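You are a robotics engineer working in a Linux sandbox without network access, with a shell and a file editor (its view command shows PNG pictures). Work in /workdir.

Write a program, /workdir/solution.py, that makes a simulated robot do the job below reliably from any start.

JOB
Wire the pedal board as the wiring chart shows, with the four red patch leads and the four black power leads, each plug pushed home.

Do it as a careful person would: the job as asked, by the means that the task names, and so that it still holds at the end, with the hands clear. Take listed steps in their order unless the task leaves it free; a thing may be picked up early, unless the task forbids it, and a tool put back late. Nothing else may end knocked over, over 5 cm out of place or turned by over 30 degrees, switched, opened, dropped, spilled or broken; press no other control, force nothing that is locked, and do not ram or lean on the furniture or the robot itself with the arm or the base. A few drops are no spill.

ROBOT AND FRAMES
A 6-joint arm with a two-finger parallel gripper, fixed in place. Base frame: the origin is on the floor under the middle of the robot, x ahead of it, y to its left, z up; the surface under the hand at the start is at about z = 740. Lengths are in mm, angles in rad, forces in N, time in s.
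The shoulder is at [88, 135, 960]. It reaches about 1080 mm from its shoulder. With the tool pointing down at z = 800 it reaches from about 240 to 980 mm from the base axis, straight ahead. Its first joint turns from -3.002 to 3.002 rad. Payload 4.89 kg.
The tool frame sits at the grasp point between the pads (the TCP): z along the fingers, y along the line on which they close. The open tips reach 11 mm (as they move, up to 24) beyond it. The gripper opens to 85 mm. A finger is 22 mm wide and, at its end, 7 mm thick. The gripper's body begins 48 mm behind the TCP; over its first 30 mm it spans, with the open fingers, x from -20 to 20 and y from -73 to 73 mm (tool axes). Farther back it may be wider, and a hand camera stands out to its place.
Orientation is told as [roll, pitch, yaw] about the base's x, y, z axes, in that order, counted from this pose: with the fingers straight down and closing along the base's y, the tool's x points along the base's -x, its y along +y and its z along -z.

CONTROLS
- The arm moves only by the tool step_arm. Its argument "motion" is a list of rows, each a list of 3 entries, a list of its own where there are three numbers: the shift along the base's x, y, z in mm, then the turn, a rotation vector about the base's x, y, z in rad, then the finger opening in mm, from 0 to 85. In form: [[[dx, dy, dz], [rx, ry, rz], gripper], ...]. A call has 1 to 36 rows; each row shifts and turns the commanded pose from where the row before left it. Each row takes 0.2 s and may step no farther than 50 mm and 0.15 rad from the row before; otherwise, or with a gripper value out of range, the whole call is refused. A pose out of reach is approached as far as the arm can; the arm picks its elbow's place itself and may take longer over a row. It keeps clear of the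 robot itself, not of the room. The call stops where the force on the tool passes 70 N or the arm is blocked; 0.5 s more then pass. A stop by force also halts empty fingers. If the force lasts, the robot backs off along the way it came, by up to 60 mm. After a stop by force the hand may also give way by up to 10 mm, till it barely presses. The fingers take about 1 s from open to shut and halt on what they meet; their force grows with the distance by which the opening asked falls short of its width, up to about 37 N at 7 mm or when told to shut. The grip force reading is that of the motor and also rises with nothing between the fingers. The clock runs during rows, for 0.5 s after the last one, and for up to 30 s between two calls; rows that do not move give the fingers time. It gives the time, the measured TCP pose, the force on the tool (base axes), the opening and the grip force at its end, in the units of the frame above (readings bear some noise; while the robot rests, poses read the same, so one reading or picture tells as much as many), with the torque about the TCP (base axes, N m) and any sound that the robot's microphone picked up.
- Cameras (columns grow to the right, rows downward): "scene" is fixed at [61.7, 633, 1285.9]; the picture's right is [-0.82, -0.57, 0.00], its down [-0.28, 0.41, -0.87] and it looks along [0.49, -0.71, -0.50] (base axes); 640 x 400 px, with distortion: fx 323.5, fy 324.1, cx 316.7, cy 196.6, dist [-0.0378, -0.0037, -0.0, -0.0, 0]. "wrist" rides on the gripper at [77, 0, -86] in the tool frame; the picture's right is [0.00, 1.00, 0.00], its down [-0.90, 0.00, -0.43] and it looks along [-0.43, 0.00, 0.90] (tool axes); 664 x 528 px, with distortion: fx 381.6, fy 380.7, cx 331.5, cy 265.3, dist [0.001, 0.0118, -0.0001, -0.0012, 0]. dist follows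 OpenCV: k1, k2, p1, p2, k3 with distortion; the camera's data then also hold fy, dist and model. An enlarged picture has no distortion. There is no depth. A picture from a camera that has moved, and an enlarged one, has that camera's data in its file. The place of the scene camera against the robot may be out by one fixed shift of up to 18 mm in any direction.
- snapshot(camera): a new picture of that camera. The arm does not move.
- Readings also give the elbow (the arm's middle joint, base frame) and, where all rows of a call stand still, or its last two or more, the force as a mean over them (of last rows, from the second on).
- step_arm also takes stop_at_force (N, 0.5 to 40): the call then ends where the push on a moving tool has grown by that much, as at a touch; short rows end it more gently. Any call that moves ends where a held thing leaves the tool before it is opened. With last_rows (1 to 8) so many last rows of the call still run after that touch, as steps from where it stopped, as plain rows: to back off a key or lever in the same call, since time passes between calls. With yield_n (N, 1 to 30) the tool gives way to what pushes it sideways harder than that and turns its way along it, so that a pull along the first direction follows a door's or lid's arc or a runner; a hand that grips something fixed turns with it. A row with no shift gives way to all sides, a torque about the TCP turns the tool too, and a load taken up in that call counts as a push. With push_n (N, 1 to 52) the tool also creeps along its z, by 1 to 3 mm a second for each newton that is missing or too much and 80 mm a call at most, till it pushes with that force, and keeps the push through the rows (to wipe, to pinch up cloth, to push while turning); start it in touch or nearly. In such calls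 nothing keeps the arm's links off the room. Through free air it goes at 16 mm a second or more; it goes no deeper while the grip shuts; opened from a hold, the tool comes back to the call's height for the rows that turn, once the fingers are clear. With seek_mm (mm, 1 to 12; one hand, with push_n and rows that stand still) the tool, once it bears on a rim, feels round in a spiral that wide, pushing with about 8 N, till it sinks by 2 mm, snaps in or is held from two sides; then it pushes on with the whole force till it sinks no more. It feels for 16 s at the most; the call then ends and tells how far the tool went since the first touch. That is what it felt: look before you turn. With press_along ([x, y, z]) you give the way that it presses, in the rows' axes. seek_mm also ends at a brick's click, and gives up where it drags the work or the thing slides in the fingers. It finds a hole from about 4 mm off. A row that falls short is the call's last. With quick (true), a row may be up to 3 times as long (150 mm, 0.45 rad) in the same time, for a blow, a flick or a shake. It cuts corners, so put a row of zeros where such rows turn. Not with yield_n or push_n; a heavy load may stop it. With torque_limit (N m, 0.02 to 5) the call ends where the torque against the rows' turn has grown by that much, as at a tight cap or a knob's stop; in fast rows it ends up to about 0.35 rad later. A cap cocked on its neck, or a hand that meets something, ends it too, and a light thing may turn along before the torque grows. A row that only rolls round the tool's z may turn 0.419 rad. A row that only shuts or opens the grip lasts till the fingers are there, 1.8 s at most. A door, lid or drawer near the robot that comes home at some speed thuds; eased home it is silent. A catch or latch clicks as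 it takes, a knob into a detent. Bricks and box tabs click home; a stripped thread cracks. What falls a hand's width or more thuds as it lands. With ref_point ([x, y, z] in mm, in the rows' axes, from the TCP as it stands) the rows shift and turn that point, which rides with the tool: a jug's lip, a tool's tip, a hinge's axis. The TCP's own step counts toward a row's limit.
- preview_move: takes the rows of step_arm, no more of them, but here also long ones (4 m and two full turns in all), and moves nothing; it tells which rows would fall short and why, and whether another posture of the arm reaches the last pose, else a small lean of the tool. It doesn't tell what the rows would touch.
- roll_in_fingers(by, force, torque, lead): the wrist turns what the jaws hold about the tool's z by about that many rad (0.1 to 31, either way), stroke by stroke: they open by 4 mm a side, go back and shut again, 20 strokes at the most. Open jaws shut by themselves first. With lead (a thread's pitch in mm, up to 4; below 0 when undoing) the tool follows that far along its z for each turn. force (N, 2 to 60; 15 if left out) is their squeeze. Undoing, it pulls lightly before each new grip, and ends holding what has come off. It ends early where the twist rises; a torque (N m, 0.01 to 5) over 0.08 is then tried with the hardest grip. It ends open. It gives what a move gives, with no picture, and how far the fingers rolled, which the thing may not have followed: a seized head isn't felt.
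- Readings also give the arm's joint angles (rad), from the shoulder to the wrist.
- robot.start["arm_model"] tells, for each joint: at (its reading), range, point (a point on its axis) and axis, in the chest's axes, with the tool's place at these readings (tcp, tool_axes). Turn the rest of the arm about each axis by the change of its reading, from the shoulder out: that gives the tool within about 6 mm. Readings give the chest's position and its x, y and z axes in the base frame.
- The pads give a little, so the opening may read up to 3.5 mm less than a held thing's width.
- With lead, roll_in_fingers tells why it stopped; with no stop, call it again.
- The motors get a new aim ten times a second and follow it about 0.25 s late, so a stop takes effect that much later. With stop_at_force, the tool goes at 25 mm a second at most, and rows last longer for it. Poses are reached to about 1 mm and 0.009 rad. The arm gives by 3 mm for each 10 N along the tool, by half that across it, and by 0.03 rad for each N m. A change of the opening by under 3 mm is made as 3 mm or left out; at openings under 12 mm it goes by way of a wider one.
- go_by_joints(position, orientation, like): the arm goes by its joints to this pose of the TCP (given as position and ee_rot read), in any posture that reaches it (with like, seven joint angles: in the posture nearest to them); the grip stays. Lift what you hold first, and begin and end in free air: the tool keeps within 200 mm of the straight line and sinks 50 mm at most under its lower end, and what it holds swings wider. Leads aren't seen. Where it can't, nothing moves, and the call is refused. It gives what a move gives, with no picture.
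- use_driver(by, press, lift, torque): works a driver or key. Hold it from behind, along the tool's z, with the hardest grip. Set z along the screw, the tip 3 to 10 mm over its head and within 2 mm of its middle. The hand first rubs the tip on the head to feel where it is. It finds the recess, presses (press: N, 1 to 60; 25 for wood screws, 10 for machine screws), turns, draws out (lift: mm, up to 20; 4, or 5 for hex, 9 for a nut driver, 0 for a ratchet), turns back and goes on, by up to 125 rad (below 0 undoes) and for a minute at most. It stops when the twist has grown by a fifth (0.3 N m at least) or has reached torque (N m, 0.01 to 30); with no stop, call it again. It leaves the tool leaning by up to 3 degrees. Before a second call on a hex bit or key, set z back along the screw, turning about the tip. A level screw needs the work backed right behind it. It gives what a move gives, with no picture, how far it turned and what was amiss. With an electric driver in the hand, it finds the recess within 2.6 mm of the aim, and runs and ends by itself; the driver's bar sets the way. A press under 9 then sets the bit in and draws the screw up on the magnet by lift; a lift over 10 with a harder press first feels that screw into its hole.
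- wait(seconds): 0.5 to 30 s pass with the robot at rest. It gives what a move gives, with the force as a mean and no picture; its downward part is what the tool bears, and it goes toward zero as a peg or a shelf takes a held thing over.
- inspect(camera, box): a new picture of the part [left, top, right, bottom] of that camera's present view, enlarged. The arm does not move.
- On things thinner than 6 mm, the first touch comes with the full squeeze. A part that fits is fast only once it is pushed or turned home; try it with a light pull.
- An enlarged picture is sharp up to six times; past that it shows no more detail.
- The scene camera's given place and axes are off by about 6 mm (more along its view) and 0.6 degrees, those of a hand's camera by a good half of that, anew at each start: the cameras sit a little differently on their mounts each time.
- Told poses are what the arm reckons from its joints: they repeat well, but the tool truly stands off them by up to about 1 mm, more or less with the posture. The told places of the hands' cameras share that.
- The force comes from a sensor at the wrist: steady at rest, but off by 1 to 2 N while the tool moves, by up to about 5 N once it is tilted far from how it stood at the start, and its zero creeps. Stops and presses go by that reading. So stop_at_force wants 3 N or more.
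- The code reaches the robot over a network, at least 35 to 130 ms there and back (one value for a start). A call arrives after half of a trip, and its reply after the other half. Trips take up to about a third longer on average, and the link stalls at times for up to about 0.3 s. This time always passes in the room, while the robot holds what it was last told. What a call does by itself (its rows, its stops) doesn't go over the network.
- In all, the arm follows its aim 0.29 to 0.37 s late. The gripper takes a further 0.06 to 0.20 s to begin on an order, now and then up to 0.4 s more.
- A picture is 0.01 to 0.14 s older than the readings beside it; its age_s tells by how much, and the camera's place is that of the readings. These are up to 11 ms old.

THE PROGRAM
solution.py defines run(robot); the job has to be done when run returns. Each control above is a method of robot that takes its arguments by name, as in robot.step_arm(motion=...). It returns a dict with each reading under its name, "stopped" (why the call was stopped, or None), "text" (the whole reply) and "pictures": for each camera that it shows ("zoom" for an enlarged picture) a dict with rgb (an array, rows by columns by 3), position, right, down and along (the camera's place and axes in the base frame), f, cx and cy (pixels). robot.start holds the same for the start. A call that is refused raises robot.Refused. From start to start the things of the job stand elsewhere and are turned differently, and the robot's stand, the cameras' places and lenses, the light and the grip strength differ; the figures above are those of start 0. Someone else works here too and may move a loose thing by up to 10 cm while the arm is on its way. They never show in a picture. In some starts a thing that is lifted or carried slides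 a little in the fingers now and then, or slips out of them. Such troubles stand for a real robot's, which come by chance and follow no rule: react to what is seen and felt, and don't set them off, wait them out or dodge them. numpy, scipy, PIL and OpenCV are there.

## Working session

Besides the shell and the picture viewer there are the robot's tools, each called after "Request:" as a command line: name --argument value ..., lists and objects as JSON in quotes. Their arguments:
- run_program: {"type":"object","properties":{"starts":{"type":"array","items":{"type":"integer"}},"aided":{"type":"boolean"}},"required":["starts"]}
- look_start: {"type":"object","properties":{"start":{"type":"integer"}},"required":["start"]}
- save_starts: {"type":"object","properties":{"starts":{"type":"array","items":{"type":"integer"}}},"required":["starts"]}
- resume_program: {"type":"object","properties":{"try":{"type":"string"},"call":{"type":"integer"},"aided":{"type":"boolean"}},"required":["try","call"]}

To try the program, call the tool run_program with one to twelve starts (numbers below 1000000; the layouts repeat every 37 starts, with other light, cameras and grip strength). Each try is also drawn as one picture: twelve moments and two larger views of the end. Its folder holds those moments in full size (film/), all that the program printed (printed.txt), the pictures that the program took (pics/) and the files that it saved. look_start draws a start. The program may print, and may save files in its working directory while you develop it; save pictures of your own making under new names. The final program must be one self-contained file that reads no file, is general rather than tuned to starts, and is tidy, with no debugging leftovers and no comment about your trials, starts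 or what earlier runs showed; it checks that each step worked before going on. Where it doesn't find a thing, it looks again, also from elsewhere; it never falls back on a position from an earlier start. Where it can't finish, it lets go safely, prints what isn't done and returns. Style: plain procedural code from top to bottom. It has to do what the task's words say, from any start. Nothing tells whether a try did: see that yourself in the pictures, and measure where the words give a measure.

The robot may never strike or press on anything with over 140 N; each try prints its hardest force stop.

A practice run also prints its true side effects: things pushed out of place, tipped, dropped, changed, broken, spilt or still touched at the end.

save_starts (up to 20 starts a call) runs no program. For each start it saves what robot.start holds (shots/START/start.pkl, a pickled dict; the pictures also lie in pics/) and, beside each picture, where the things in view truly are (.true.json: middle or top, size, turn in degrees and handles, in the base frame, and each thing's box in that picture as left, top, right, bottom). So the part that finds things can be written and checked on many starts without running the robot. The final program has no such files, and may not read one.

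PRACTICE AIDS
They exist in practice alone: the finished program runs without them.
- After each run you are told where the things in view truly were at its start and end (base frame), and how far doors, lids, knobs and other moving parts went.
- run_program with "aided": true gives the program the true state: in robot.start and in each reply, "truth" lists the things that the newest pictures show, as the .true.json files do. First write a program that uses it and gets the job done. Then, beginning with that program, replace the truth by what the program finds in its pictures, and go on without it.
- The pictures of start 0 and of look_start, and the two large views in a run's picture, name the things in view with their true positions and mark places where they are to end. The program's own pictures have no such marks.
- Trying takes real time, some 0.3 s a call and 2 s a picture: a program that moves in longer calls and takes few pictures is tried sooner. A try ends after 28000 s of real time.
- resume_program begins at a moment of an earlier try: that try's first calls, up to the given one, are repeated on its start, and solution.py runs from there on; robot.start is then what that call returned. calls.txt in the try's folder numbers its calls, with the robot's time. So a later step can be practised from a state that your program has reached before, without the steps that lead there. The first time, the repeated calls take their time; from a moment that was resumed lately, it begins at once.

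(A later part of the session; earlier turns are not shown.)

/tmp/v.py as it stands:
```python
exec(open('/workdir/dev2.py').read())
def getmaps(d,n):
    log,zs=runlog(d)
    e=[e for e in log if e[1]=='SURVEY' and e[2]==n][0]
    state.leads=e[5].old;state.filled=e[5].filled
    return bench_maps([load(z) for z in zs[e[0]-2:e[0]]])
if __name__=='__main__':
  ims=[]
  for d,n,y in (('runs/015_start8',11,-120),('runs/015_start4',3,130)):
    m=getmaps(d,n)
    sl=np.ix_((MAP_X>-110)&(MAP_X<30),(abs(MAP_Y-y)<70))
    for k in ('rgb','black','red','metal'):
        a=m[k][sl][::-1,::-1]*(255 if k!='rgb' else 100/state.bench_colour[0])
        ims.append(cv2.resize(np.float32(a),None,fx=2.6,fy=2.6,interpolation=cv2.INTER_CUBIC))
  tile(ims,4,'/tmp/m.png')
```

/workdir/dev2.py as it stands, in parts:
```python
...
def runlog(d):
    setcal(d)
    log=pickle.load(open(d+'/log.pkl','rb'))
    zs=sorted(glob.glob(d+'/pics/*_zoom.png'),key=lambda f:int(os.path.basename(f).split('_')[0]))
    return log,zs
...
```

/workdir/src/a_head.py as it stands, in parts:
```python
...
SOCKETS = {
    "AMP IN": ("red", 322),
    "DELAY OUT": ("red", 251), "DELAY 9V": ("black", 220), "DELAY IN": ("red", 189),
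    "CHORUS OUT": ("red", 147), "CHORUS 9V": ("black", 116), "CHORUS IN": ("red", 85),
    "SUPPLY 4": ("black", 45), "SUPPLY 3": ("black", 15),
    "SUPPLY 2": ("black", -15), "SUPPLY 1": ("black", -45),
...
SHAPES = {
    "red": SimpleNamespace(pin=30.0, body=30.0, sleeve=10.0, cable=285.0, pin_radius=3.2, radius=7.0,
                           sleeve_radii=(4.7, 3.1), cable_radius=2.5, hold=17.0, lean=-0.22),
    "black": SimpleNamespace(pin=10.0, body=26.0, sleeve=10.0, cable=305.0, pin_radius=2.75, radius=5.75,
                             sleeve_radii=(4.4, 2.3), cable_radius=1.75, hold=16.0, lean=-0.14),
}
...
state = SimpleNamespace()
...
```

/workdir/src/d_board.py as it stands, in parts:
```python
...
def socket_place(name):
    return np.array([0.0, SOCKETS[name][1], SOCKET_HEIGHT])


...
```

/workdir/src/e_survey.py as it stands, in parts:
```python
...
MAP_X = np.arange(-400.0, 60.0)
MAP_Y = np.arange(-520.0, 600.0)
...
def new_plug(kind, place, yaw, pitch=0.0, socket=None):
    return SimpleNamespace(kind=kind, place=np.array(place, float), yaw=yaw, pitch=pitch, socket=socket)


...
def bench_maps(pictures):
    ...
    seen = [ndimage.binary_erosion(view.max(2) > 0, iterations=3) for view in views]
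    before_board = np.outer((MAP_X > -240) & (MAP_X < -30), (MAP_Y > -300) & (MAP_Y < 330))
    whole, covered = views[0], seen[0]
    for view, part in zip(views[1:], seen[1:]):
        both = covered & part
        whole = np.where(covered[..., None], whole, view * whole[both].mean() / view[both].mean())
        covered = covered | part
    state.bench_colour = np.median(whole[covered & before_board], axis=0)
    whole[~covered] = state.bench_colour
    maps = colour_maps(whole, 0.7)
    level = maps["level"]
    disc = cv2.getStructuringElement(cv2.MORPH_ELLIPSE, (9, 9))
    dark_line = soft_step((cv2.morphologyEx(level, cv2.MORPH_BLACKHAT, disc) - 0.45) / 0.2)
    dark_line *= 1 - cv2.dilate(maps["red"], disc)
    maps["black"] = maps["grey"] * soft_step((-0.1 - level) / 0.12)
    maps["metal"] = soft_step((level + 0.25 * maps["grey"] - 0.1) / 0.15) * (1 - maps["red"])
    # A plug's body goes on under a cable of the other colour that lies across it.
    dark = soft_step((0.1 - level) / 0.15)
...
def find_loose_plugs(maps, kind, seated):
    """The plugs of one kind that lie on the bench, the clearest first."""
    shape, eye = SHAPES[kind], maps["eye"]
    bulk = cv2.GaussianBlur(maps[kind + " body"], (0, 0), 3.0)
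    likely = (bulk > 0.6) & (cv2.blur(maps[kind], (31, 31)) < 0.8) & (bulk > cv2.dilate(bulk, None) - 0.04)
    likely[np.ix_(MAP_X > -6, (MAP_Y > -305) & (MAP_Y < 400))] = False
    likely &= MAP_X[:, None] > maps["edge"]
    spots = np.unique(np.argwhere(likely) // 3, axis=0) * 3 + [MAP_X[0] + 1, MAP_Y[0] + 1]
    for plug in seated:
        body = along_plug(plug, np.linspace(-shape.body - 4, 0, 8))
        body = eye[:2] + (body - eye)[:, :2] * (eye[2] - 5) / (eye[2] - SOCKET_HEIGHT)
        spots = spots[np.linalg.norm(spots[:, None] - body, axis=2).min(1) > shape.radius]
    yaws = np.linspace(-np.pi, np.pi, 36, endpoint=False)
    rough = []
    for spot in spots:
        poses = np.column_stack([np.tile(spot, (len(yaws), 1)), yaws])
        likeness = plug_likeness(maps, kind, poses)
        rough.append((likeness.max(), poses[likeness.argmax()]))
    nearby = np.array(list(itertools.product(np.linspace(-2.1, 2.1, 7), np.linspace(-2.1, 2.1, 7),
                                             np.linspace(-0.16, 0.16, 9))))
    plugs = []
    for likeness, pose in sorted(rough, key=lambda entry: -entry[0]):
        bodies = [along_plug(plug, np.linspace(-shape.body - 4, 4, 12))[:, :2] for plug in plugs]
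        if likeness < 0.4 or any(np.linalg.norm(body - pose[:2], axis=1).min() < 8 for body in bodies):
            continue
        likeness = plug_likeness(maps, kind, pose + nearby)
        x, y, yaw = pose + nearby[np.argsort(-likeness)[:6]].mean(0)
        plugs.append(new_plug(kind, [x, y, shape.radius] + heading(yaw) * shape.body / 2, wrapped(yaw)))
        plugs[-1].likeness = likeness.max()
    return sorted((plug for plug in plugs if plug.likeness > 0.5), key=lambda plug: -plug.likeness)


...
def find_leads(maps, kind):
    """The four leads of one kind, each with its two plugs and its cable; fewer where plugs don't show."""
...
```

View /tmp/m.png

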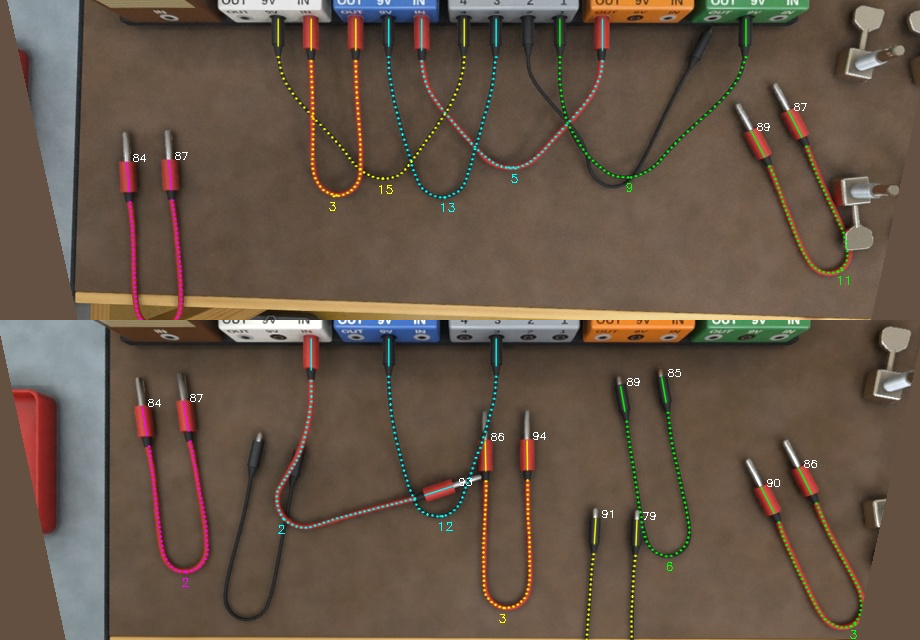

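```bash
cd /workdir && python - <<'E'
s=open('src/e_survey.py').read()
s=s.replace('''    whole[~covered] = state.bench_colour
''','''    whole[~covered | np.outer(MAP_X > -4, (MAP_Y > -305) & (MAP_Y < 400))] = state.bench_colour
''')
s=s.replace('''    likely[np.ix_(MAP_X > -6, (MAP_Y > -305) & (MAP_Y < 400))] = False
''','')
s=s.replace("if likeness < 0.4 or any","if likeness < 0.3 or any").replace("plug.likeness > 0.5)","plug.likeness > 0.35)")
open('src/e_survey.py','w').write(s)
E
cat > /tmp/v2.py <<'E'
exec(open('/tmp/v.py').read().split("if __name__")[0])
from multiprocessing import Pool
def job(a):
    d,n=a
    m=getmaps(d,n);o='%s %d'%(d[5:],n);t=time.time();tot=0
    for kind in SHAPES:
        seated=[new_plug(kind, socket_place(name), 0.0, socket=name) for name in sorted(state.filled) if SOCKETS[name][0] == kind]
        P=find_loose_plugs(m,kind,seated);L=find_leads(m,kind);tot+=len(L)
        used=[round(p.likeness,4) for l in L for p in l.plugs if not p.socket]
        o+=' |%s %d '%(kind,len(L))+' '.join('%s%.2f(%.0f,%.0f)'%('' if round(p.likeness,4) in used else '!',p.likeness,*p.place[:2]) for p in P if p.likeness<.62 or round(p.likeness,4) not in used)
    return o if tot<8 or '(' in o else None
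jobs=[(d,e[2]) for d in sorted(glob.glob('runs/015*')) for e in runlog(d)[0] if e[1]=='SURVEY' and not(d[-1]=='8' and e[2]>13)]
with Pool(8) as p:
    for o in p.map(job,jobs):
        if o:print(o)
E
nproc; time OMP_NUM_THREADS=1 python /tmp/v2.py
```

```text
2
015_start1 0 |red 4 !0.66(-162,466) !0.65(-218,420) !0.63(-30,486) !0.60(-251,438) !0.56(-22,499) !0.55(-273,420) !0.54(-221,437) !0.52(-193,421) !0.51(-88,466) !0.51(-127,465) !0.50(-64,467) !0.49(-78,466) !0.47(-53,469) !0.47(-171,407) !0.46(-46,469) !0.44(-150,-289) !0.43(-160,-247) !0.39(-192,368) !0.38(-173,213) !0.37(-254,-287) !0.37(-175,172) !0.36(-253,-273) !0.36(-263,217) |black 4 !0.73(-167,469) !0.68(-33,473) !0.65(-201,422) !0.62(-85,462) !0.55(-110,469) !0.48(-58,462)
015_start1 1 |red 4 !0.67(-218,420) !0.64(-160,465) !0.62(-29,488) !0.59(-251,437) !0.56(-23,498) !0.55(-274,419) !0.54(-221,436) !0.53(-193,420) !0.51(-121,465) !0.50(-81,466) !0.49(-72,465) !0.49(-60,466) !0.48(-52,468) !0.44(-150,-289) !0.42(-176,412) !0.41(-161,-238) !0.41(-125,464) !0.39(-192,368) !0.38(-254,-287) !0.37(-138,14) !0.36(-269,179) !0.36(-250,-267) !0.36(-264,217) !0.35(-252,-293) |black 4 !0.74(-167,468) !0.68(-32,472) !0.64(-201,421) !0.61(-126,460) !0.55(-71,469)
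015_start1 2 |red 4 !0.68(-164,467) !0.67(-218,420) !0.62(-31,485) !0.61(-251,438) !0.55(-274,420) !0.54(-23,498) !0.54(-221,436) !0.52(-193,420) !0.50(-129,465) !0.50(-87,463) !0.48(-87,465) !0.48(-66,467) !0.48(-96,464) !0.47(-58,469) !0.45(-49,468) !0.44(-150,-289) !0.42(-177,412) !0.41(-161,-237) !0.39(-192,367) !0.38(-91,470) !0.38(-175,171) !0.37(-254,-287) !0.37(-173,214) !0.37(-131,53) !0.36(-253,-273) !0.36(-266,217) |black 4 !0.73(-168,469) !0.68(-32,473) !0.64(-199,420) !0.56(-77,469) !0.55(-107,460)
015_start1 3 |red 4 !0.67(-218,420) !0.64(-30,486) !0.59(-146,466) !0.58(-251,437) !0.55(-25,494) !0.55(-274,420) !0.54(-221,436) !0.53(-193,420) !0.51(-169,466) !0.50(-69,466) !0.50(-111,465) !0.49(-79,466) !0.49(-56,466) !0.45(-150,-289) !0.43(-160,-247) !0.42(-170,408) !0.40(-192,368) !0.38(-254,-287) !0.37(-140,7) !0.36(-253,-274) !0.36(-141,4) !0.36(-200,14) !0.35(-262,217) |black 4 !0.74(-167,467) !0.69(-33,472) !0.63(-199,421) !0.56(-107,460) !0.54(-100,469)
015_start1 4 |red 4 !0.67(-163,467) !0.67(-218,419) !0.63(-30,486) !0.61(-251,438) !0.55(-22,499) !0.55(-274,419) !0.54(-224,437) !0.53(-193,420) !0.50(-134,465) !0.50(-86,466) !0.50(-87,462) !0.49(-63,466) !0.48(-114,460) !0.47(-53,469) !0.44(-150,-289) !0.43(-160,-247) !0.42(-176,412) !0.39(-192,368) !0.38(-254,-287) !0.37(-139,13) !0.37(-92,469) !0.36(-253,-273) !0.36(-266,217) !0.35(-262,172) |black 4 !0.74(-168,468) !0.69(-33,472) !0.66(-201,421) !0.61(-127,460) !0.56(-74,469)
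015_start1 5 |red 4 !0.66(-218,420) !0.63(-30,487) !0.59(-251,437) !0.58(-143,465) !0.56(-24,495) !0.55(-273,420) !0.54(-222,437) !0.53(-193,420) !0.51(-169,464) !0.50(-65,466) !0.50(-108,465) !0.49(-98,465) !0.49(-55,468) !0.47(-171,407) !0.44(-150,-289) !0.43(-160,-247) !0.42(-179,-66) !0.39(-192,368) !0.38(-60,-95) !0.37(-175,170) !0.37(-254,-287) !0.37(-253,-273) !0.36(-178,-87) !0.36(-124,-106) !0.36(-265,217) !0.35(-262,172) |black 4 !0.74(-165,467) !0.68(-32,472) !0.64(-199,421) !0.56(-110,460) !0.53(-103,469)
015_start1 6 |red 4 !0.69(-166,468) !0.67(-218,420) !0.63(-29,488) !0.60(-252,439) !0.56(-24,499) !0.55(-221,436) !0.55(-274,419) !0.53(-193,420) !0.50(-98,462) !0.50(-110,465) !0.49(-88,463) !0.49(-124,465) !0.48(-72,467) !0.48(-111,462) !0.47(-63,469) !0.43(-180,412) !0.43(-150,-289) !0.43(-47,470) !0.41(-43,468) !0.41(-161,-238) !0.40(-60,-92) !0.39(-192,368) !0.37(-254,-289) !0.37(-60,85) !0.37(-253,-274) !0.36(-265,216) !0.35(-262,172) |black 4 !0.72(-168,468) !0.68(-29,472) !0.64(-201,421) !0.55(-81,469) !0.54(-107,460)
015_start1 7 |red 4 !0.66(-218,420) !0.63(-159,465) !0.63(-31,486) !0.60(-251,438) !0.56(-23,497) !0.55(-274,421) !0.55(-221,436) !0.53(-193,420) !0.51(-130,465) !0.50(-77,466) !0.50(-56,467) !0.49(-66,466) !0.48(-110,465) !0.47(-171,407) !0.45(-150,-289) !0.43(-160,-247) !0.40(-60,-91) !0.39(-192,367) !0.39(-145,-23) !0.38(-175,169) !0.38(-254,-287) !0.38(-60,85) !0.37(-110,-54) !0.36(-98,-65) !0.36(-253,-273) !0.36(-269,179) !0.36(-266,217) |black 4 !0.73(-168,468) !0.69(-32,472) !0.66(-201,421) !0.62(-124,461) !0.62(-73,463) !0.54(-117,468) !0.52(-59,470) !0.42(-158,-89)
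015_start1 8 |red 4 !0.65(-218,420) !0.62(-31,485) !0.59(-152,465) !0.58(-251,438) !0.56(-24,496) !0.55(-274,420) !0.54(-222,437) !0.53(-193,420) !0.50(-79,466) !0.50(-51,467) !0.50(-115,465) !0.50(-69,467) !0.49(-59,466) !0.49(-172,466) !0.48(-171,407) !0.44(-150,-289) !0.43(-160,-247) !0.40(-60,-90) !0.39(-192,368) !0.38(-173,213) !0.37(-254,-287) !0.37(-60,85) !0.37(-175,170) !0.36(-253,-273) !0.36(-266,217) !0.35(-262,172) |black 4 !0.73(-167,467) !0.69(-32,472) !0.65(-201,421) !0.55(-113,468) !0.54(-113,460) !0.52(-62,470)
015_start1 9 |red 4 !0.66(-216,418) !0.62(-30,486) !0.58(-251,436) !0.58(-138,464) !0.56(-26,492) !0.55(-274,418) !0.53(-224,437) !0.51(-191,419) !0.51(-163,463) !0.50(-102,465) !0.50(-59,466) !0.49(-48,466) !0.49(-69,464) !0.44(-170,408) !0.44(-150,-289) !0.41(-161,-238) !0.39(-192,368) !0.39(-60,86) !0.39(-60,-92) !0.38(-60,196) !0.37(-254,-288) !0.37(-97,128) !0.37(-253,-274) |black 4 !0.71(-164,466) !0.68(-30,472) !0.64(-199,421) !0.59(-130,460) !0.55(-75,469)
015_start1 10 |red 4 !0.66(-218,420) !0.63(-44,469) !0.54(-133,464) !0.54(-274,418) !0.53(-219,435) !0.52(-251,436) !0.52(-193,420) !0.51(-80,466) !0.51(-52,467) !0.50(-34,472) !0.49(-62,466) !0.47(-171,407) !0.44(-150,-289) !0.43(-160,-247) !0.39(-192,368) !0.39(-60,-91) !0.39(-60,201) !0.38(-254,-287) !0.38(-60,85) !0.37(-60,156) !0.36(-253,-273) |black 4 !0.68(-32,473) !0.66(-201,421) !0.64(-164,462) !0.61(-118,461) !0.54(-113,469) !0.52(-65,470)
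015_start1 11 |red 4 !0.66(-218,420) !0.63(-46,468) !0.57(-118,465) !0.56(-272,427) !0.54(-274,417) !0.54(-217,433) !0.52(-35,474) !0.52(-193,420) !0.50(-60,467) !0.50(-137,462) !0.48(-32,481) !0.42(-176,411) !0.42(-120,-224) !0.40(-191,368) !0.40(-60,-158) !0.39(-60,-92) !0.39(-60,196) !0.38(-177,-133) !0.38(-60,154) !0.37(-60,85) |black 4 !0.67(-30,472) !0.64(-160,461) !0.64(-199,421) !0.55(-77,469) !0.55(-104,460)
015_start1 12 |red 4 !0.67(-218,420) !0.63(-45,468) !0.56(-128,463) !0.53(-274,417) !0.53(-221,436) !0.53(-270,429) !0.52(-193,420) !0.52(-35,475) !0.51(-75,466) !0.50(-28,486) !0.50(-57,466) !0.47(-171,407) !0.40(-60,-160) !0.40(-192,368) !0.40(-60,-204) !0.40(-60,201) !0.39(-12,-223) !0.39(-60,-92) !0.37(-60,85) !0.37(-60,156) !0.36(-170,-168) |black 4 !0.69(-33,472) !0.65(-201,421) !0.63(-160,461) !0.61(-121,461) !0.50(-95,469)
015_start1 13 |red 4 !0.66(-218,420) !0.63(-30,485) !0.59(-251,437) !0.58(-146,465) !0.56(-24,496) !0.55(-274,419) !0.54(-221,435) !0.52(-194,420) !0.50(-172,462) !0.50(-70,463) !0.50(-74,466) !0.50(-117,465) !0.48(-60,464) !0.48(-102,460) !0.44(-82,467) !0.42(-177,411) !0.40(-60,-160) !0.40(-60,-204) !0.39(-192,368) !0.39(-60,-91) !0.38(-60,153) !0.38(-60,196) !0.38(-60,85) !0.36(-98,190) |black 4 !0.73(-165,466) !0.68(-30,472) !0.63(-199,421) !0.56(-80,469) !0.54(-107,460)
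015_start1 14 |red 4 !0.66(-218,420) !0.64(-163,465) !0.62(-29,488) !0.59(-251,438) !0.55(-23,498) !0.55(-274,419) !0.54(-224,437) !0.52(-193,420) !0.50(-132,465) !0.49(-85,462) !0.49(-59,467) !0.49(-112,465) !0.48(-85,462) !0.47(-49,469) !0.42(-176,411) !0.41(-60,-160) !0.40(-60,-204) !0.40(-61,196) !0.39(-192,367) !0.39(-60,-91) !0.38(-61,150) !0.38(-115,162) !0.38(-60,85) !0.37(-82,184) !0.35(-169,-169) |black 4 !0.72(-168,468) !0.67(-30,473) !0.63(-199,420) !0.61(-130,460) !0.53(-104,468)
015_start1 15 |red 4 !0.63(-29,488) !0.59(-142,465) !0.56(-23,497) !0.51(-163,466) !0.50(-101,466) !0.50(-55,466) !0.50(-68,467) !0.50(-113,465) !0.42(-68,264) !0.41(-123,326) !0.40(-60,-159) !0.40(-60,-204) !0.39(-60,196) !0.39(-60,-91) !0.37(-60,150) !0.37(-114,162) !0.37(-82,184) !0.37(-60,85) !0.36(-169,-169) !0.35(-144,151) |black 4 !0.72(-164,467) !0.69(-32,473) !0.55(-113,460) !0.54(-112,469) !0.47(-61,461)
015_start1 16 |red 4 !0.62(-29,487) !0.60(-148,466) !0.56(-23,497) !0.54(-163,468) !0.50(-82,466) !0.50(-53,467) !0.49(-73,467) !0.49(-90,466) !0.49(-63,467) !0.43(-59,338) !0.41(-60,-160) !0.40(-60,196) !0.40(-67,261) !0.40(-60,-204) !0.39(-60,-91) !0.38(-60,150) !0.38(-169,-169) !0.38(-60,85) !0.37(-82,184) !0.36(-115,162) |black 4 !0.72(-167,468) !0.68(-32,472) !0.55(-109,461) !0.54(-109,469) !0.53(-59,470) !0.39(-127,93)
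015_start2 0 |red 4 !0.63(-26,484) !0.55(-125,465) !0.54(-22,488) !0.50(-143,462) !0.49(-70,465) !0.48(-79,464) !0.48(-47,464) !0.48(-268,185) !0.43(-131,-250) !0.43(-124,309) !0.43(-134,-208) !0.42(-145,347) !0.41(-274,167) !0.38(-172,155) !0.38(-175,190) !0.38(-216,186) !0.37(-156,13) !0.37(-268,150) !0.36(-149,46) !0.35(-274,168) |black 4 !0.71(-28,468) !0.66(-161,463) !0.63(-128,459) !0.55(-77,460) !0.54(-152,-119) !0.51(-53,460) !0.51(-203,-115)
015_start2 1 |red 4 !0.63(-26,483) !0.55(-125,465) !0.54(-23,487) !0.49(-96,465) !0.49(-60,465) !0.49(-46,463) !0.48(-268,185) !0.48(-144,462) !0.43(-134,-208) !0.43(-125,309) !0.43(-131,-250) !0.43(-157,11) !0.42(-145,347) !0.38(-176,197) !0.38(-215,185) !0.38(-173,155) !0.37(-147,54) !0.36(-268,150) |black 4 !0.72(-28,468) !0.67(-160,462) !0.56(-80,460) !0.51(-53,460) !0.50(-108,458) !0.49(-203,-115)
015_start2 2 |red 4 !0.63(-26,483) !0.55(-133,466) !0.54(-20,491) !0.49(-70,464) !0.49(-51,463) !0.48(-157,465) !0.48(-268,185) !0.47(-80,464) !0.42(-144,346) !0.42(-124,309) !0.42(-134,-207) !0.42(-131,-250) !0.39(-172,145) !0.37(-175,196) !0.37(-156,14) !0.37(-268,150) !0.37(-215,186) |black 4 !0.73(-28,468) !0.69(-162,466) !0.62(-104,459) !0.55(-77,460) !0.51(-203,-114) !0.48(-78,459) !0.40(-144,146)
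015_start2 3 |red 4 !0.63(-26,482) !0.56(-122,465) !0.55(-21,490) !0.50(-268,185) !0.49(-51,464) !0.49(-144,462) !0.49(-67,464) !0.42(-144,346) !0.42(-134,-207) !0.42(-131,-250) !0.42(-124,309) !0.39(-172,144) !0.39(-215,185) !0.38(-175,197) !0.37(-156,14) !0.37(-149,47) |black 4 !0.74(-27,468) !0.66(-161,462) !0.63(-101,459) !0.55(-70,467) !0.40(-145,146)
015_start2 4 |red 4 !0.63(-26,484) !0.57(-124,465) !0.54(-20,492) !0.50(-143,462) !0.49(-269,185) !0.49(-70,464) !0.48(-82,464) !0.48(-67,464) !0.43(-132,-250) !0.43(-125,309) !0.43(-134,-207) !0.42(-145,347) !0.38(-172,144) !0.37(-174,188) !0.37(-156,14) !0.37(-215,186) !0.37(-149,47) !0.35(-274,167) |black 4 !0.73(-28,468) !0.68(-162,463) !0.55(-77,460) !0.54(-131,467) !0.51(-53,460) !0.40(-147,145) !0.39(-162,-126)
015_start2 5 |red 4 !0.63(-27,481) !0.56(-25,483) !0.56(-110,465) !0.49(-49,464) !0.48(-132,462) !0.43(-132,-249) !0.43(-134,-207) !0.42(-124,309) !0.42(-145,347) !0.38(-59,201) !0.37(-93,133) !0.37(-156,14) !0.37(-149,47) !0.36(-175,201) |black 4 !0.73(-27,468) !0.69(-155,461) !0.54(-80,467) !0.52(-53,460) !0.39(-163,-125) !0.38(-17,114)
015_start2 6 |red 4 !0.63(-26,483) !0.56(-126,464) !0.54(-22,489) !0.49(-58,464) !0.49(-70,464) !0.49(-143,462) !0.43(-135,-208) !0.43(-132,-250) !0.42(-125,309) !0.42(-145,347) !0.39(-60,202) !0.38(-60,153) !0.37(-156,14) !0.36(-150,47) |black 4 !0.72(-28,468) !0.67(-162,463) !0.63(-98,459) !0.55(-70,467) !0.40(-163,-125)
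015_start2 7 |red 4 !0.63(-157,466) !0.63(-26,484) !0.52(-19,497) !0.49(-126,465) !0.49(-90,464) !0.49(-65,464) !0.48(-78,464) !0.47(-63,461) !0.45(-60,465) !0.43(-124,309) !0.42(-131,-250) !0.42(-134,-207) !0.42(-144,346) !0.40(-60,-96) !0.39(-59,202) !0.39(-170,-92) !0.38(-60,153) !0.38(-124,-98) !0.35(-168,173) |black 4 !0.74(-164,469) !0.72(-27,468) !0.55(-77,460) !0.54(-114,460) !0.51(-53,460) !0.39(-161,-116)
015_start2 8 |red 4 !0.63(-27,482) !0.56(-112,465) !0.55(-22,488) !0.49(-51,464) !0.48(-135,462) !0.43(-124,309) !0.43(-131,-250) !0.43(-134,-207) !0.42(-144,346) !0.39(-59,202) !0.38(-59,157) !0.37(-59,88) |black 4 !0.73(-28,468) !0.66(-157,461) !0.54(-77,460) !0.53(-131,467) !0.51(-53,460) !0.40(-163,-126)
015_start2 9 |red 4 !0.63(-26,484) !0.55(-135,464) !0.54(-20,493) !0.49(-108,465) !0.49(-59,464) !0.49(-153,462) !0.49(-72,464) !0.49(-51,463) !0.43(-145,347) !0.43(-134,-207) !0.42(-125,309) !0.42(-132,-249) !0.39(-60,156) !0.39(-61,-90) !0.39(-59,202) !0.37(-60,88) !0.35(-140,18) |black 4 !0.74(-27,467) !0.69(-163,466) !0.54(-127,460) !0.52(-100,460) !0.39(-161,-115)
015_start2 10 |red 4 !0.64(-26,484) !0.56(-128,465) !0.55(-21,491) !0.49(-75,464) !0.49(-52,463) !0.49(-150,462) !0.48(-85,464) !0.43(-125,309) !0.43(-134,-207) !0.42(-131,-250) !0.42(-145,347) !0.40(-60,201) !0.40(-60,154) !0.39(-60,-90) !0.38(-142,11) !0.37(-60,88) !0.35(-169,172) |black 4 !0.72(-28,468) !0.69(-163,463) !0.64(-129,459) !0.55(-78,467) !0.51(-53,460) !0.41(-161,-126)
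015_start2 11 |red 4 !0.63(-26,484) !0.57(-140,466) !0.53(-19,493) !0.49(-111,465) !0.49(-163,465) !0.49(-76,465) !0.49(-49,464) !0.47(-74,464) !0.43(-80,464) !0.43(-134,-208) !0.43(-123,326) !0.42(-132,-248) !0.40(-59,262) !0.40(-59,201) !0.39(-60,-91) !0.39(-59,154) !0.38(-60,88) !0.38(-142,11) !0.35(-168,173) |black 4 !0.73(-28,468) !0.72(-163,467) !0.57(-80,460) !0.52(-57,460) !0.50(-107,459) !0.40(-162,-126)
015_start2 12 |red 4 !0.63(-26,482) !0.57(-111,466) !0.56(-22,489) !0.50(-51,464) !0.49(-131,462) !0.43(-59,267) !0.43(-131,-250) !0.42(-134,-207) !0.42(-59,339) !0.40(-59,201) !0.39(-60,154) !0.39(-60,-90) !0.38(-59,78) !0.36(-142,11) !0.36(-168,171) |black 4 !0.73(-28,468) !0.67(-154,461) !0.54(-74,460) !0.53(-126,467) !0.53(-54,467) !0.39(-162,-126)
015_start2 13 |red 4 !0.62(-26,482) !0.56(-117,465) !0.55(-22,488) !0.49(-57,464) !0.49(-135,462) !0.43(-59,266) !0.43(-131,-250) !0.42(-134,-207) !0.42(-59,339) !0.42(-55,465) !0.39(-59,201) !0.39(-60,154) !0.39(-58,78) !0.37(-122,-36) !0.37(-143,12) !0.36(-168,172) |black 4 !0.72(-28,469) !0.67(-158,461) !0.54(-98,460) !0.54(-54,467) !0.53(-74,460)
015_start2 14 |red 4 !0.63(-26,484) !0.56(-139,465) !0.54(-20,493) !0.50(-156,463) !0.49(-72,464) !0.49(-84,465) !0.48(-49,464) !0.48(-78,463) !0.43(-59,267) !0.42(-132,-249) !0.42(-59,339) !0.42(-134,-207) !0.39(-83,467) !0.39(-60,201) !0.38(-60,154) !0.38(-60,-89) !0.37(-121,-38) !0.37(-60,88) !0.37(-143,12) !0.36(-168,173) |black 4 !0.73(-28,469) !0.70(-162,467) !0.54(-107,460) !0.54(-81,460) !0.49(-79,460) !0.42(-98,-54)
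015_start2 15 |red 4 !0.64(-26,483) !0.56(-110,466) !0.54(-25,484) !0.49(-54,464) !0.49(-132,462) !0.43(-59,267) !0.42(-59,339) !0.41(-60,-204) !0.40(-60,201) !0.39(-86,-158) !0.39(-60,-89) !0.38(-60,157) !0.37(-143,12) !0.37(-60,88) !0.36(-168,172) !0.36(-123,-36) |black 4 !0.74(-27,468) !0.68(-154,461) !0.57(-80,460) !0.51(-53,460) !0.41(-100,-55)
015_start2 16 |red 4 !0.63(-26,483) !0.56(-125,465) !0.54(-22,488) !0.51(-144,462) !0.50(-56,464) !0.49(-66,463) !0.42(-59,267) !0.42(-59,339) !0.41(-60,-204) !0.39(-60,201) !0.39(-60,-89) !0.38(-60,154) !0.37(-78,-146) !0.37(-60,88) !0.37(-143,12) !0.36(-122,-37) !0.36(-168,172) |black 4 !0.73(-28,468) !0.66(-162,463) !0.55(-80,460) !0.55(-106,460) !0.51(-53,460) !0.42(-99,-55)
015_start2 17 |red 4 !0.63(-26,483) !0.56(-122,465) !0.54(-22,489) !0.50(-141,462) !0.50(-50,464) !0.49(-66,464) !0.48(-79,464) !0.43(-59,267) !0.42(-59,339) !0.41(-61,-205) !0.39(-95,-127) !0.39(-60,154) !0.39(-60,201) !0.38(-60,-89) !0.38(-59,78) !0.37(-122,-41) !0.37(-142,12) !0.36(-168,172) !0.36(-151,-154) |black 4 !0.72(-28,468) !0.66(-161,462) !0.55(-74,467) !0.54(-132,467) !0.45(-100,-60)
< truncated lines 37-122 >
... !0.39(-125,-35) !0.38(-61,88) !0.38(-79,-79) !0.36(-256,-187) !0.36(-255,-240) |black 4 !0.70(-165,457) !0.69(-33,461) !0.61(-132,449) !0.52(-60,459) !0.50(-81,451)
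015_start7 10 |red 4 !0.70(-165,459) !0.62(-28,476) !0.55(-23,487) !0.50(-100,454) !0.49(-90,455) !0.49(-76,455) !0.49(-110,454) !0.47(-56,459) !0.47(-74,456) !0.46(-178,-250) !0.46(-37,462) !0.45(-47,458) !0.44(-171,-208) !0.41(-61,201) !0.41(-190,361) !0.41(-61,-90) !0.39(-186,319) !0.39(-125,-36) !0.39(-61,153) !0.38(-61,88) !0.36(-255,-240) !0.36(-79,-79) !0.36(-256,-187) |black 4 !0.69(-163,456) !0.69(-32,461) !0.61(-124,449) !0.51(-72,451) !0.39(-103,-57)
015_start7 11 |red 4 !0.65(-166,455) !0.61(-29,476) !0.55(-22,486) !0.51(-128,454) !0.50(-77,455) !0.49(-60,455) !0.49(-90,454) !0.47(-169,-113) !0.47(-55,453) !0.43(-131,-217) !0.41(-181,-132) !0.41(-116,-140) !0.41(-190,361) !0.40(-61,-89) !0.40(-83,457) !0.40(-61,192) !0.40(-186,318) !0.39(-125,-37) !0.39(-61,-158) !0.39(-62,155) !0.38(-61,88) |black 4 !0.70(-165,456) !0.68(-32,461) !0.61(-131,449) !0.54(-77,458) !0.44(-143,-119) !0.41(-104,-57) !0.38(-94,-55)
015_start7 12 |red 4 !0.68(-163,457) !0.62(-29,476) !0.55(-22,486) !0.51(-108,455) !0.50(-78,453) !0.49(-94,455) !0.48(-78,455) !0.48(-103,455) !0.48(-54,457) !0.47(-45,459) !0.46(-61,-204) !0.42(-61,201) !0.42(-191,361) !0.40(-61,-90) !0.40(-186,318) !0.39(-61,-160) !0.38(-62,154) !0.38(-124,-38) !0.38(-61,88) |black 4 !0.69(-164,457) !0.68(-32,462) !0.61(-132,449) !0.51(-60,459) !0.50(-80,451) !0.41(-104,-51)
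015_start7 13 |red 4 !0.70(-165,459) !0.62(-29,477) !0.55(-22,488) !0.50(-94,455) !0.49(-74,455) !0.49(-109,455) !0.49(-84,456) !0.47(-68,456) !0.47(-52,459) !0.47(-61,-204) !0.43(-76,457) !0.42(-190,361) !0.41(-61,201) !0.41(-61,-90) !0.40(-61,-160) !0.39(-186,318) !0.38(-62,153) !0.38(-61,88) !0.38(-124,-38) |black 4 !0.70(-164,456) !0.68(-33,461) !0.61(-121,449) !0.51(-60,459) !0.41(-105,-51) !0.40(-115,-126)
015_start7 14 |red 4 !0.71(-166,460) !0.62(-28,476) !0.55(-22,490) !0.50(-108,455) !0.49(-82,455) !0.48(-104,451) !0.47(-69,457) !0.47(-61,-204) !0.46(-61,459) !0.45(-53,458) !0.44(-112,455) !0.42(-61,-90) !0.41(-190,361) !0.40(-61,-160) !0.40(-61,201) !0.40(-186,318) !0.38(-61,152) !0.38(-124,-37) !0.38(-61,88) !0.37(-115,457) !0.35(-71,-162) |black 4 !0.71(-164,457) !0.70(-33,461) !0.61(-138,450) !0.52(-59,460) !0.51(-86,451) !0.40(-105,-51) !0.40(-114,-126)
015_start7 15 |red 4 !0.70(-164,460) !0.63(-28,476) !0.55(-22,489) !0.50(-98,455) !0.50(-78,455) !0.49(-109,454) !0.48(-102,451) !0.47(-67,457) !0.47(-58,459) !0.46(-61,-204) !0.45(-52,458) !0.41(-61,-90) !0.41(-136,321) !0.41(-61,201) !0.40(-61,264) !0.39(-61,-154) !0.39(-124,-37) !0.38(-61,154) !0.38(-61,88) |black 4 !0.70(-165,457) !0.68(-32,461) !0.62(-127,449) !0.51(-74,451) !0.41(-105,-51) !0.41(-114,-127) !0.41(-93,-55)
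015_start7 16 |red 4 !0.70(-164,460) !0.62(-28,476) !0.54(-23,489) !0.50(-80,455) !0.49(-99,455) !0.49(-109,454) !0.49(-101,452) !0.48(-69,458) !0.48(-61,-204) !0.47(-61,459) !0.41(-61,-89) !0.41(-62,337) !0.41(-61,201) !0.41(-61,259) !0.40(-65,456) !0.40(-61,-160) !0.39(-124,-38) !0.38(-61,154) !0.38(-61,88) !0.35(-93,-205) |black 4 !0.69(-32,461) !0.68(-165,457) !0.53(-139,457) !0.51(-63,459) !0.51(-81,451) !0.42(-115,-126) !0.41(-105,-51) !0.41(-94,-56) !0.39(-38,40)
015_start8 0 |red 4 !0.76(-17,487) !0.50(-199,328) !0.46(-168,-342) !0.45(-193,-331) !0.44(-163,-273) !0.43(-221,-341) !0.41(-203,379) !0.39(-144,-309) !0.38(-171,54) !0.38(-170,20) !0.38(-130,208) !0.37(-131,172) !0.35(-223,336) |black 4 !0.70(-22,481) !0.52(-71,481) !0.38(-154,339)
015_start8 1 |red 4 !0.67(-14,485) !0.49(-200,328) !0.46(-168,-342) !0.45(-163,-273) !0.44(-196,-332) !0.44(-222,-340) !0.42(-163,-331) !0.41(-203,379) !0.39(-171,10) !0.39(-144,-309) !0.39(-171,54) !0.37(-132,172) !0.37(-130,215) !0.35(-223,336) |black 4 !0.70(-21,480) !0.49(-71,481) !0.38(-154,339)
015_start8 2 |red 4 !0.79(-23,487) !0.50(-200,328) !0.45(-168,-334) !0.45(-196,-331) !0.44(-163,-273) !0.44(-223,-342) !0.43(-163,-331) !0.41(-203,379) !0.39(-144,-309) !0.39(-170,20) !0.39(-171,52) !0.38(-130,215) !0.38(-132,170) !0.35(-223,336) |black 4 !0.70(-20,480) !0.53(-72,481) !0.44(-96,470) !0.38(-150,-149) !0.37(-155,339)
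015_start8 3 |red 4 !0.74(-17,486) !0.50(-199,328) !0.46(-168,-342) !0.45(-194,-331) !0.44(-222,-341) !0.43(-163,-273) !0.41(-202,379) !0.39(-171,54) !0.39(-144,-309) !0.38(-131,171) !0.38(-130,209) !0.37(-292,330) !0.36(-223,336) |black 4 !0.71(-21,481) !0.51(-71,481) !0.38(-154,339) !0.38(-159,-144)
015_start8 4 |red 4 !0.76(-20,486) !0.49(-200,328) !0.46(-168,-342) !0.44(-196,-332) !0.44(-163,-273) !0.43(-222,-341) !0.42(-163,-331) !0.41(-203,379) !0.40(-171,54) !0.39(-144,-309) !0.38(-132,167) !0.37(-130,208) !0.37(-293,330) |black 4 !0.70(-21,481) !0.51(-72,481) !0.38(-154,339) !0.37(-161,-143)
015_start8 5 |red 4 !0.76(-20,486) !0.49(-200,328) !0.47(-168,-342) !0.45(-219,-337) !0.44(-196,-331) !0.44(-163,-273) !0.42(-163,-331) !0.41(-204,379) !0.39(-149,-113) !0.39(-144,-309) !0.38(-130,214) !0.38(-132,168) !0.36(-293,330) !0.35(-223,337) |black 4 !0.70(-22,481) !0.51(-72,481) !0.40(-92,22) !0.37(-154,339) !0.35(-160,-144)
015_start8 6 |red 4 !0.80(-20,487) !0.50(-199,328) !0.46(-168,-342) !0.46(-193,-330) !0.44(-222,-340) !0.44(-163,-273) !0.41(-203,379) !0.39(-144,-309) !0.39(-61,88) !0.38(-130,209) !0.38(-132,172) !0.37(-141,12) !0.37(-293,330) !0.35(-223,336) |black 4 !0.70(-21,481) !0.52(-72,481) !0.38(-161,-143) !0.38(-154,339)
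015_start8 7 |red 4 !0.79(-20,489) !0.48(-72,474) !0.48(-200,328) !0.45(-163,-273) !0.44(-166,-336) !0.44(-197,-334) !0.43(-222,-341) !0.41(-163,-331) !0.41(-203,379) !0.40(-60,202) !0.39(-144,-309) !0.39(-61,88) !0.37(-97,154) !0.37(-141,12) |black 4 !0.70(-22,481) !0.63(-99,473) !0.52(-76,482) !0.39(-159,-144) !0.37(-154,339)
015_start8 8 |red 4 !0.79(-21,491) !0.53(-72,476) !0.49(-200,328) !0.46(-168,-342) !0.45(-193,-331) !0.44(-222,-340) !0.44(-163,-273) !0.42(-203,379) !0.41(-147,-301) !0.40(-60,201) !0.38(-142,12) !0.38(-60,154) !0.37(-293,330) !0.36(-59,88) |black 4 !0.71(-21,481) !0.61(-98,474) !0.53(-72,481) !0.39(-164,-133) !0.36(-154,339)
015_start8 9 |red 4 !0.74(-18,486) !0.46(-168,-334) !0.45(-196,-333) !0.44(-163,-273) !0.43(-222,-341) !0.42(-163,-331) !0.41(-203,379) !0.40(-60,201) !0.40(-201,337) !0.39(-144,-309) !0.38(-60,87) !0.38(-142,12) !0.37(-61,153) |black 4 !0.70(-22,480) !0.51(-71,482) !0.42(-130,-174) !0.38(-164,-143)
015_start8 10 |red 4 !0.79(-20,487) !0.46(-168,-334) !0.44(-163,-273) !0.44(-196,-331) !0.43(-223,-341) !0.42(-163,-331) !0.41(-203,379) !0.40(-201,336) !0.39(-61,201) !0.39(-144,-309) !0.37(-61,153) !0.37(-142,12) !0.36(-293,330) |black 4 !0.70(-21,480) !0.61(-96,473) !0.52(-72,481) !0.38(-164,-143)
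015_start8 11 |red 4 !0.68(-14,485) !0.46(-168,-342) !0.45(-194,-331) !0.44(-222,-340) !0.44(-163,-273) !0.42(-203,379) !0.41(-146,-302) !0.40(-201,336) !0.39(-61,201) !0.38(-142,12) !0.38(-121,-42) !0.38(-61,87) !0.37(-61,153) !0.36(-293,330) |black 4 !0.70(-22,480) !0.49(-71,481) !0.47(-96,-65) !0.43(-161,-110) !0.38(-145,-88)
015_start8 12 |red 4 !0.77(-18,490) !0.50(-69,475) !0.44(-177,-138) !0.42(-116,-225) !0.41(-203,379) !0.40(-201,337) !0.38(-126,-139) !0.38(-60,201) !0.38(-60,87) !0.38(-60,154) !0.38(-120,-43) !0.38(-142,12) !0.37(-61,-156) !0.35(-107,-134) |black 4 !0.71(-22,480) !0.63(-95,474) !0.47(-95,-64) !0.36(-115,-77)
015_start8 13 |red 4 !0.78(-18,489) !0.50(-69,475) !0.41(-203,379) !0.40(-201,336) !0.40(-61,-203) !0.39(-61,-159) !0.39(-60,201) !0.38(-142,12) !0.38(-59,78) !0.38(-121,-42) !0.37(-61,153) !0.37(-169,-159) !0.37(-293,330) |black 4 !0.72(-21,480) !0.64(-100,473) 0.58(-9,-198) !0.53(-76,481) !0.48(-95,-65) !0.43(-161,-109) !0.37(-115,-77)
015_start9 0 |red 4 !0.78(-17,495) !0.45(-172,-261) !0.43(-180,-220) !0.42(-158,415) !0.42(-161,372) !0.39(-253,411) !0.39(-173,196) !0.38(-149,31) !0.38(-167,228) !0.38(-259,391) !0.38(-272,-263) !0.37(-146,74) !0.37(-256,246) !0.36(-259,386) !0.36(-262,205) !0.35(-265,-229) |black 4 !0.69(-19,490) !0.63(-83,483)
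015_start9 1 |red 4 !0.81(-14,498) !0.49(-65,483) !0.44(-172,-261) !0.44(-180,-220) !0.42(-157,415) !0.42(-161,372) !0.40(-253,412) !0.39(-167,229) !0.38(-173,196) !0.38(-259,390) !0.38(-272,-264) !0.38(-149,34) !0.37(-146,74) !0.37(-268,-231) !0.37(-260,386) !0.37(-267,213) !0.36(-268,232) |black 4 !0.70(-13,490) !0.61(-83,483)
015_start9 2 |red 4 !0.78(-16,495) !0.45(-172,-261) !0.45(-149,29) !0.44(-180,-220) !0.43(-158,415) !0.42(-161,372) !0.39(-173,195) !0.39(-167,228) !0.39(-260,401) !0.39(-259,390) !0.38(-272,-263) !0.37(-146,75) !0.37(-263,206) !0.36(-266,237) !0.35(-181,42) !0.35(-265,-229) |black 4 !0.71(-14,491) !0.53(-66,491)
015_start9 3 |red 4 !0.80(-15,496) !0.44(-172,-261) !0.43(-180,-219) !0.43(-149,31) !0.42(-158,414) !0.41(-161,372) !0.39(-260,398) !0.39(-166,230) !0.38(-173,195) !0.38(-259,390) !0.38(-146,76) !0.38(-272,-264) !0.37(-268,-231) !0.36(-262,205) !0.36(-267,234) |black 4 !0.70(-16,490) !0.53(-70,490)
015_start9 4 |red 4 !0.76(-17,495) !0.44(-172,-261) !0.43(-180,-220) !0.43(-158,413) !0.41(-161,372) !0.39(-167,229) !0.39(-254,412) !0.39(-172,195) !0.38(-272,-264) !0.38(-259,390) !0.38(-149,32) !0.37(-146,74) !0.37(-268,233) !0.36(-259,385) !0.36(-262,205) |black 4 !0.69(-15,491) !0.54(-66,491) !0.41(-115,45)
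015_start9 5 |red 4 !0.78(-15,495) !0.45(-172,-261) !0.44(-180,-219) !0.43(-157,415) !0.41(-161,372) !0.39(-253,411) !0.39(-167,228) !0.38(-172,195) !0.38(-259,391) !0.37(-273,-263) !0.37(-146,74) !0.37(-149,33) !0.36(-271,-238) !0.36(-268,233) !0.36(-263,206) !0.36(-260,387) |black 4 !0.70(-13,491) !0.58(-71,483) !0.39(-112,-97)
015_start9 6 |red 4 !0.77(-14,495) !0.44(-172,-262) !0.44(-180,-220) !0.43(-158,414) !0.42(-161,372) !0.39(-253,412) !0.38(-167,230) !0.38(-271,-264) !0.38(-173,195) !0.38(-259,390) !0.38(-146,76) !0.37(-149,34) !0.37(-268,-231) !0.36(-260,385) !0.36(-262,205) !0.36(-268,233) |black 4 !0.70(-13,491) !0.60(-77,483) !0.40(-157,-160) !0.39(-92,-79)
015_start9 7 |red 4 !0.79(-16,500) !0.53(-69,485) !0.44(-171,-262) !0.43(-180,-220) !0.42(-157,414) !0.42(-161,372) !0.40(-253,411) !0.39(-167,229) !0.38(-271,-264) !0.38(-173,195) !0.38(-146,76) !0.38(-259,391) !0.37(-149,34) !0.36(-275,-246) !0.36(-260,387) !0.36(-262,206) !0.36(-268,232) |black 4 !0.70(-16,490) !0.64(-98,483) !0.54(-44,490) !0.41(-80,-49)
015_start9 8 |red 4 !0.80(-17,496) !0.44(-172,-261) !0.43(-180,-219) !0.43(-157,415) !0.42(-161,372) !0.39(-167,229) !0.38(-91,33) !0.38(-173,195) !0.38(-254,412) !0.38(-259,390) !0.38(-60,90) !0.37(-272,-263) !0.37(-268,232) !0.36(-259,384) !0.36(-262,205) !0.35(-266,-230) |black 4 !0.70(-13,491) !0.61(-80,483) !0.44(-21,-5) !0.41(-81,-49)
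015_start9 9 |red 4 !0.81(-14,497) !0.50(-65,483) !0.44(-172,-261) !0.43(-180,-220) !0.42(-157,415) !0.42(-161,372) !0.41(-61,-91) !0.39(-253,411) !0.39(-167,228) !0.39(-61,89) !0.38(-173,196) !0.38(-259,390) !0.38(-124,-39) !0.37(-273,-262) !0.37(-76,-82) !0.37(-268,232) !0.36(-262,206) !0.36(-260,387) !0.35(-265,-228) |black 4 !0.71(-14,490) !0.62(-85,483) !0.37(-148,-125)
015_start9 10 |red 4 !0.81(-14,497) !0.45(-172,-262) !0.43(-180,-220) !0.43(-158,414) !0.42(-161,372) !0.41(-61,-91) !0.40(-35,484) !0.40(-61,88) !0.39(-253,412) !0.39(-271,-264) !0.38(-167,230) !0.38(-260,391) !0.38(-173,195) !0.37(-75,-82) !0.37(-124,-39) !0.36(-262,205) !0.36(-268,232) !0.36(-260,386) !0.36(-268,-233) !0.35(-140,-18) |black 4 !0.70(-13,491) !0.63(-86,483)
015_start9 11 |red 4 !0.77(-14,495) !0.44(-171,-262) !0.43(-180,-220) !0.42(-161,372) !0.42(-157,414) !0.41(-61,-91) !0.39(-254,412) !0.39(-60,88) !0.38(-271,-264) !0.38(-167,230) !0.38(-173,195) !0.38(-144,0) !0.38(-259,390) !0.37(-124,-39) !0.37(-75,-82) !0.36(-260,386) !0.36(-263,206) !0.36(-268,-233) !0.36(-268,233) |black 4 !0.69(-14,491) !0.62(-77,483) !0.36(-147,-124)
015_start9 12 |red 4 !0.80(-14,498) !0.51(-66,483) !0.44(-171,-262) !0.43(-180,-220) !0.42(-158,414) !0.42(-60,-91) !0.41(-161,372) !0.39(-253,412) !0.39(-168,221) !0.38(-172,180) !0.38(-60,88) !0.38(-259,390) !0.38(-271,-264) !0.38(-144,-0) !0.37(-75,-82) !0.37(-259,228) !0.37(-265,192) !0.37(-124,-39) !0.36(-260,387) !0.35(-268,-233) |black 4 !0.69(-13,490) !0.61(-86,483)
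015_start9 13 |red 4 !0.80(-14,496) !0.44(-172,-262) !0.43(-181,-220) !0.42(-158,414) !0.42(-161,372) !0.41(-61,-91) !0.40(-101,208) !0.39(-61,151) !0.39(-254,412) !0.39(-61,88) !0.38(-144,0) !0.37(-76,-83) !0.37(-256,380) !0.37(-124,-39) !0.37(-275,-260) !0.37(-260,385) !0.35(-268,-233) |black 4 !0.69(-13,491) !0.53(-66,490) !0.44(-88,479) !0.38(-81,-49) !0.36(-148,-125)
015_start9 14 |red 4 !0.81(-14,497) !0.49(-65,483) !0.45(-172,-261) !0.43(-180,-220) !0.42(-157,415) !0.42(-161,372) !0.41(-60,-90) !0.40(-60,200) !0.39(-60,89) !0.38(-253,412) !0.38(-144,1) !0.38(-60,152) !0.38(-260,390) !0.38(-273,-263) !0.37(-124,-38) !0.36(-75,-82) !0.36(-259,385) |black 4 !0.70(-14,490) !0.61(-86,483) !0.37(-148,-123)
015_start9 15 |red 4 !0.81(-16,497) !0.44(-42,485) !0.43(-176,-127) !0.43(-60,200) !0.42(-158,414) !0.42(-161,372) !0.42(-117,-215) !0.41(-61,-91) !0.39(-260,398) !0.39(-60,-156) !0.38(-60,88) !0.38(-259,389) !0.38(-125,-138) !0.38(-60,155) !0.38(-144,-0) !0.37(-124,-39) !0.36(-75,-83) |black 4 !0.70(-12,491) !0.62(-96,482) !0.54(-71,490) !0.37(-117,-63)
015_start9 16 |red 4 !0.62(-13,494) !0.42(-60,-91) !0.42(-157,415) !0.42(-161,372) !0.41(-61,-203) !0.39(-253,412) !0.39(-60,193) !0.39(-60,-158) !0.38(-60,88) !0.38(-144,0) !0.38(-259,390) !0.37(-60,153) !0.37(-124,-39) !0.36(-146,-143) !0.36(-259,385) !0.35(-74,-82) |black 4 !0.69(-13,491)
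015_start9 17 |red 4 !0.74(-14,494) !0.42(-157,415) !0.42(-161,372) !0.41(-61,-203) !0.41(-61,-90) !0.40(-61,-159) !0.39(-254,412) !0.39(-60,193) !0.39(-144,1) !0.38(-259,390) !0.38(-60,88) !0.38(-60,152) !0.37(-123,-39) !0.36(-259,386) !0.36(-75,-82) !0.36(-105,-158) |black 4 !0.71(-12,491) !0.59(-66,483)
015_start9 18 |red 4 !0.78(-12,498) !0.50(-63,483) !0.42(-62,-203) !0.42(-157,414) !0.41(-160,372) !0.41(-60,-91) !0.40(-61,-159) !0.40(-253,411) !0.39(-144,2) !0.39(-60,195) !0.38(-146,-143) !0.38(-259,391) !0.38(-60,88) !0.38(-60,153) !0.36(-123,-39) !0.36(-259,386) !0.36(-75,-82) !0.36(-72,202) !0.35(-166,-153) |black 4 !0.71(-13,490) !0.62(-85,483) !0.38(-119,-61)
015_start9 19 |red 4 !0.81(-14,498) !0.50(-66,483) !0.42(-61,-203) !0.41(-60,-90) !0.40(-60,265) !0.40(-115,332) !0.39(-61,-159) !0.39(-144,1) !0.38(-60,193) !0.38(-60,152) !0.38(-60,88) !0.37(-123,-39) !0.35(-111,188) !0.35(-104,-157) |black 4 !0.68(-18,490) !0.62(-85,483)
015_start9 20 |red 4 !0.81(-14,499) !0.52(-66,484) !0.43(-60,339) !0.42(-61,-91) !0.42(-61,-203) !0.40(-60,259) !0.40(-61,-159) !0.39(-144,1) !0.38(-60,152) !0.38(-60,194) !0.38(-61,88) !0.37(-147,-143) !0.36(-74,-82) !0.36(-70,202) !0.36(-123,-40) |black 4 !0.70(-13,491) !0.62(-93,483) !0.52(-42,490) !0.36(-115,-63)
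real	4m22.419s
user	8m35.313s
sys	0m2.466s
```

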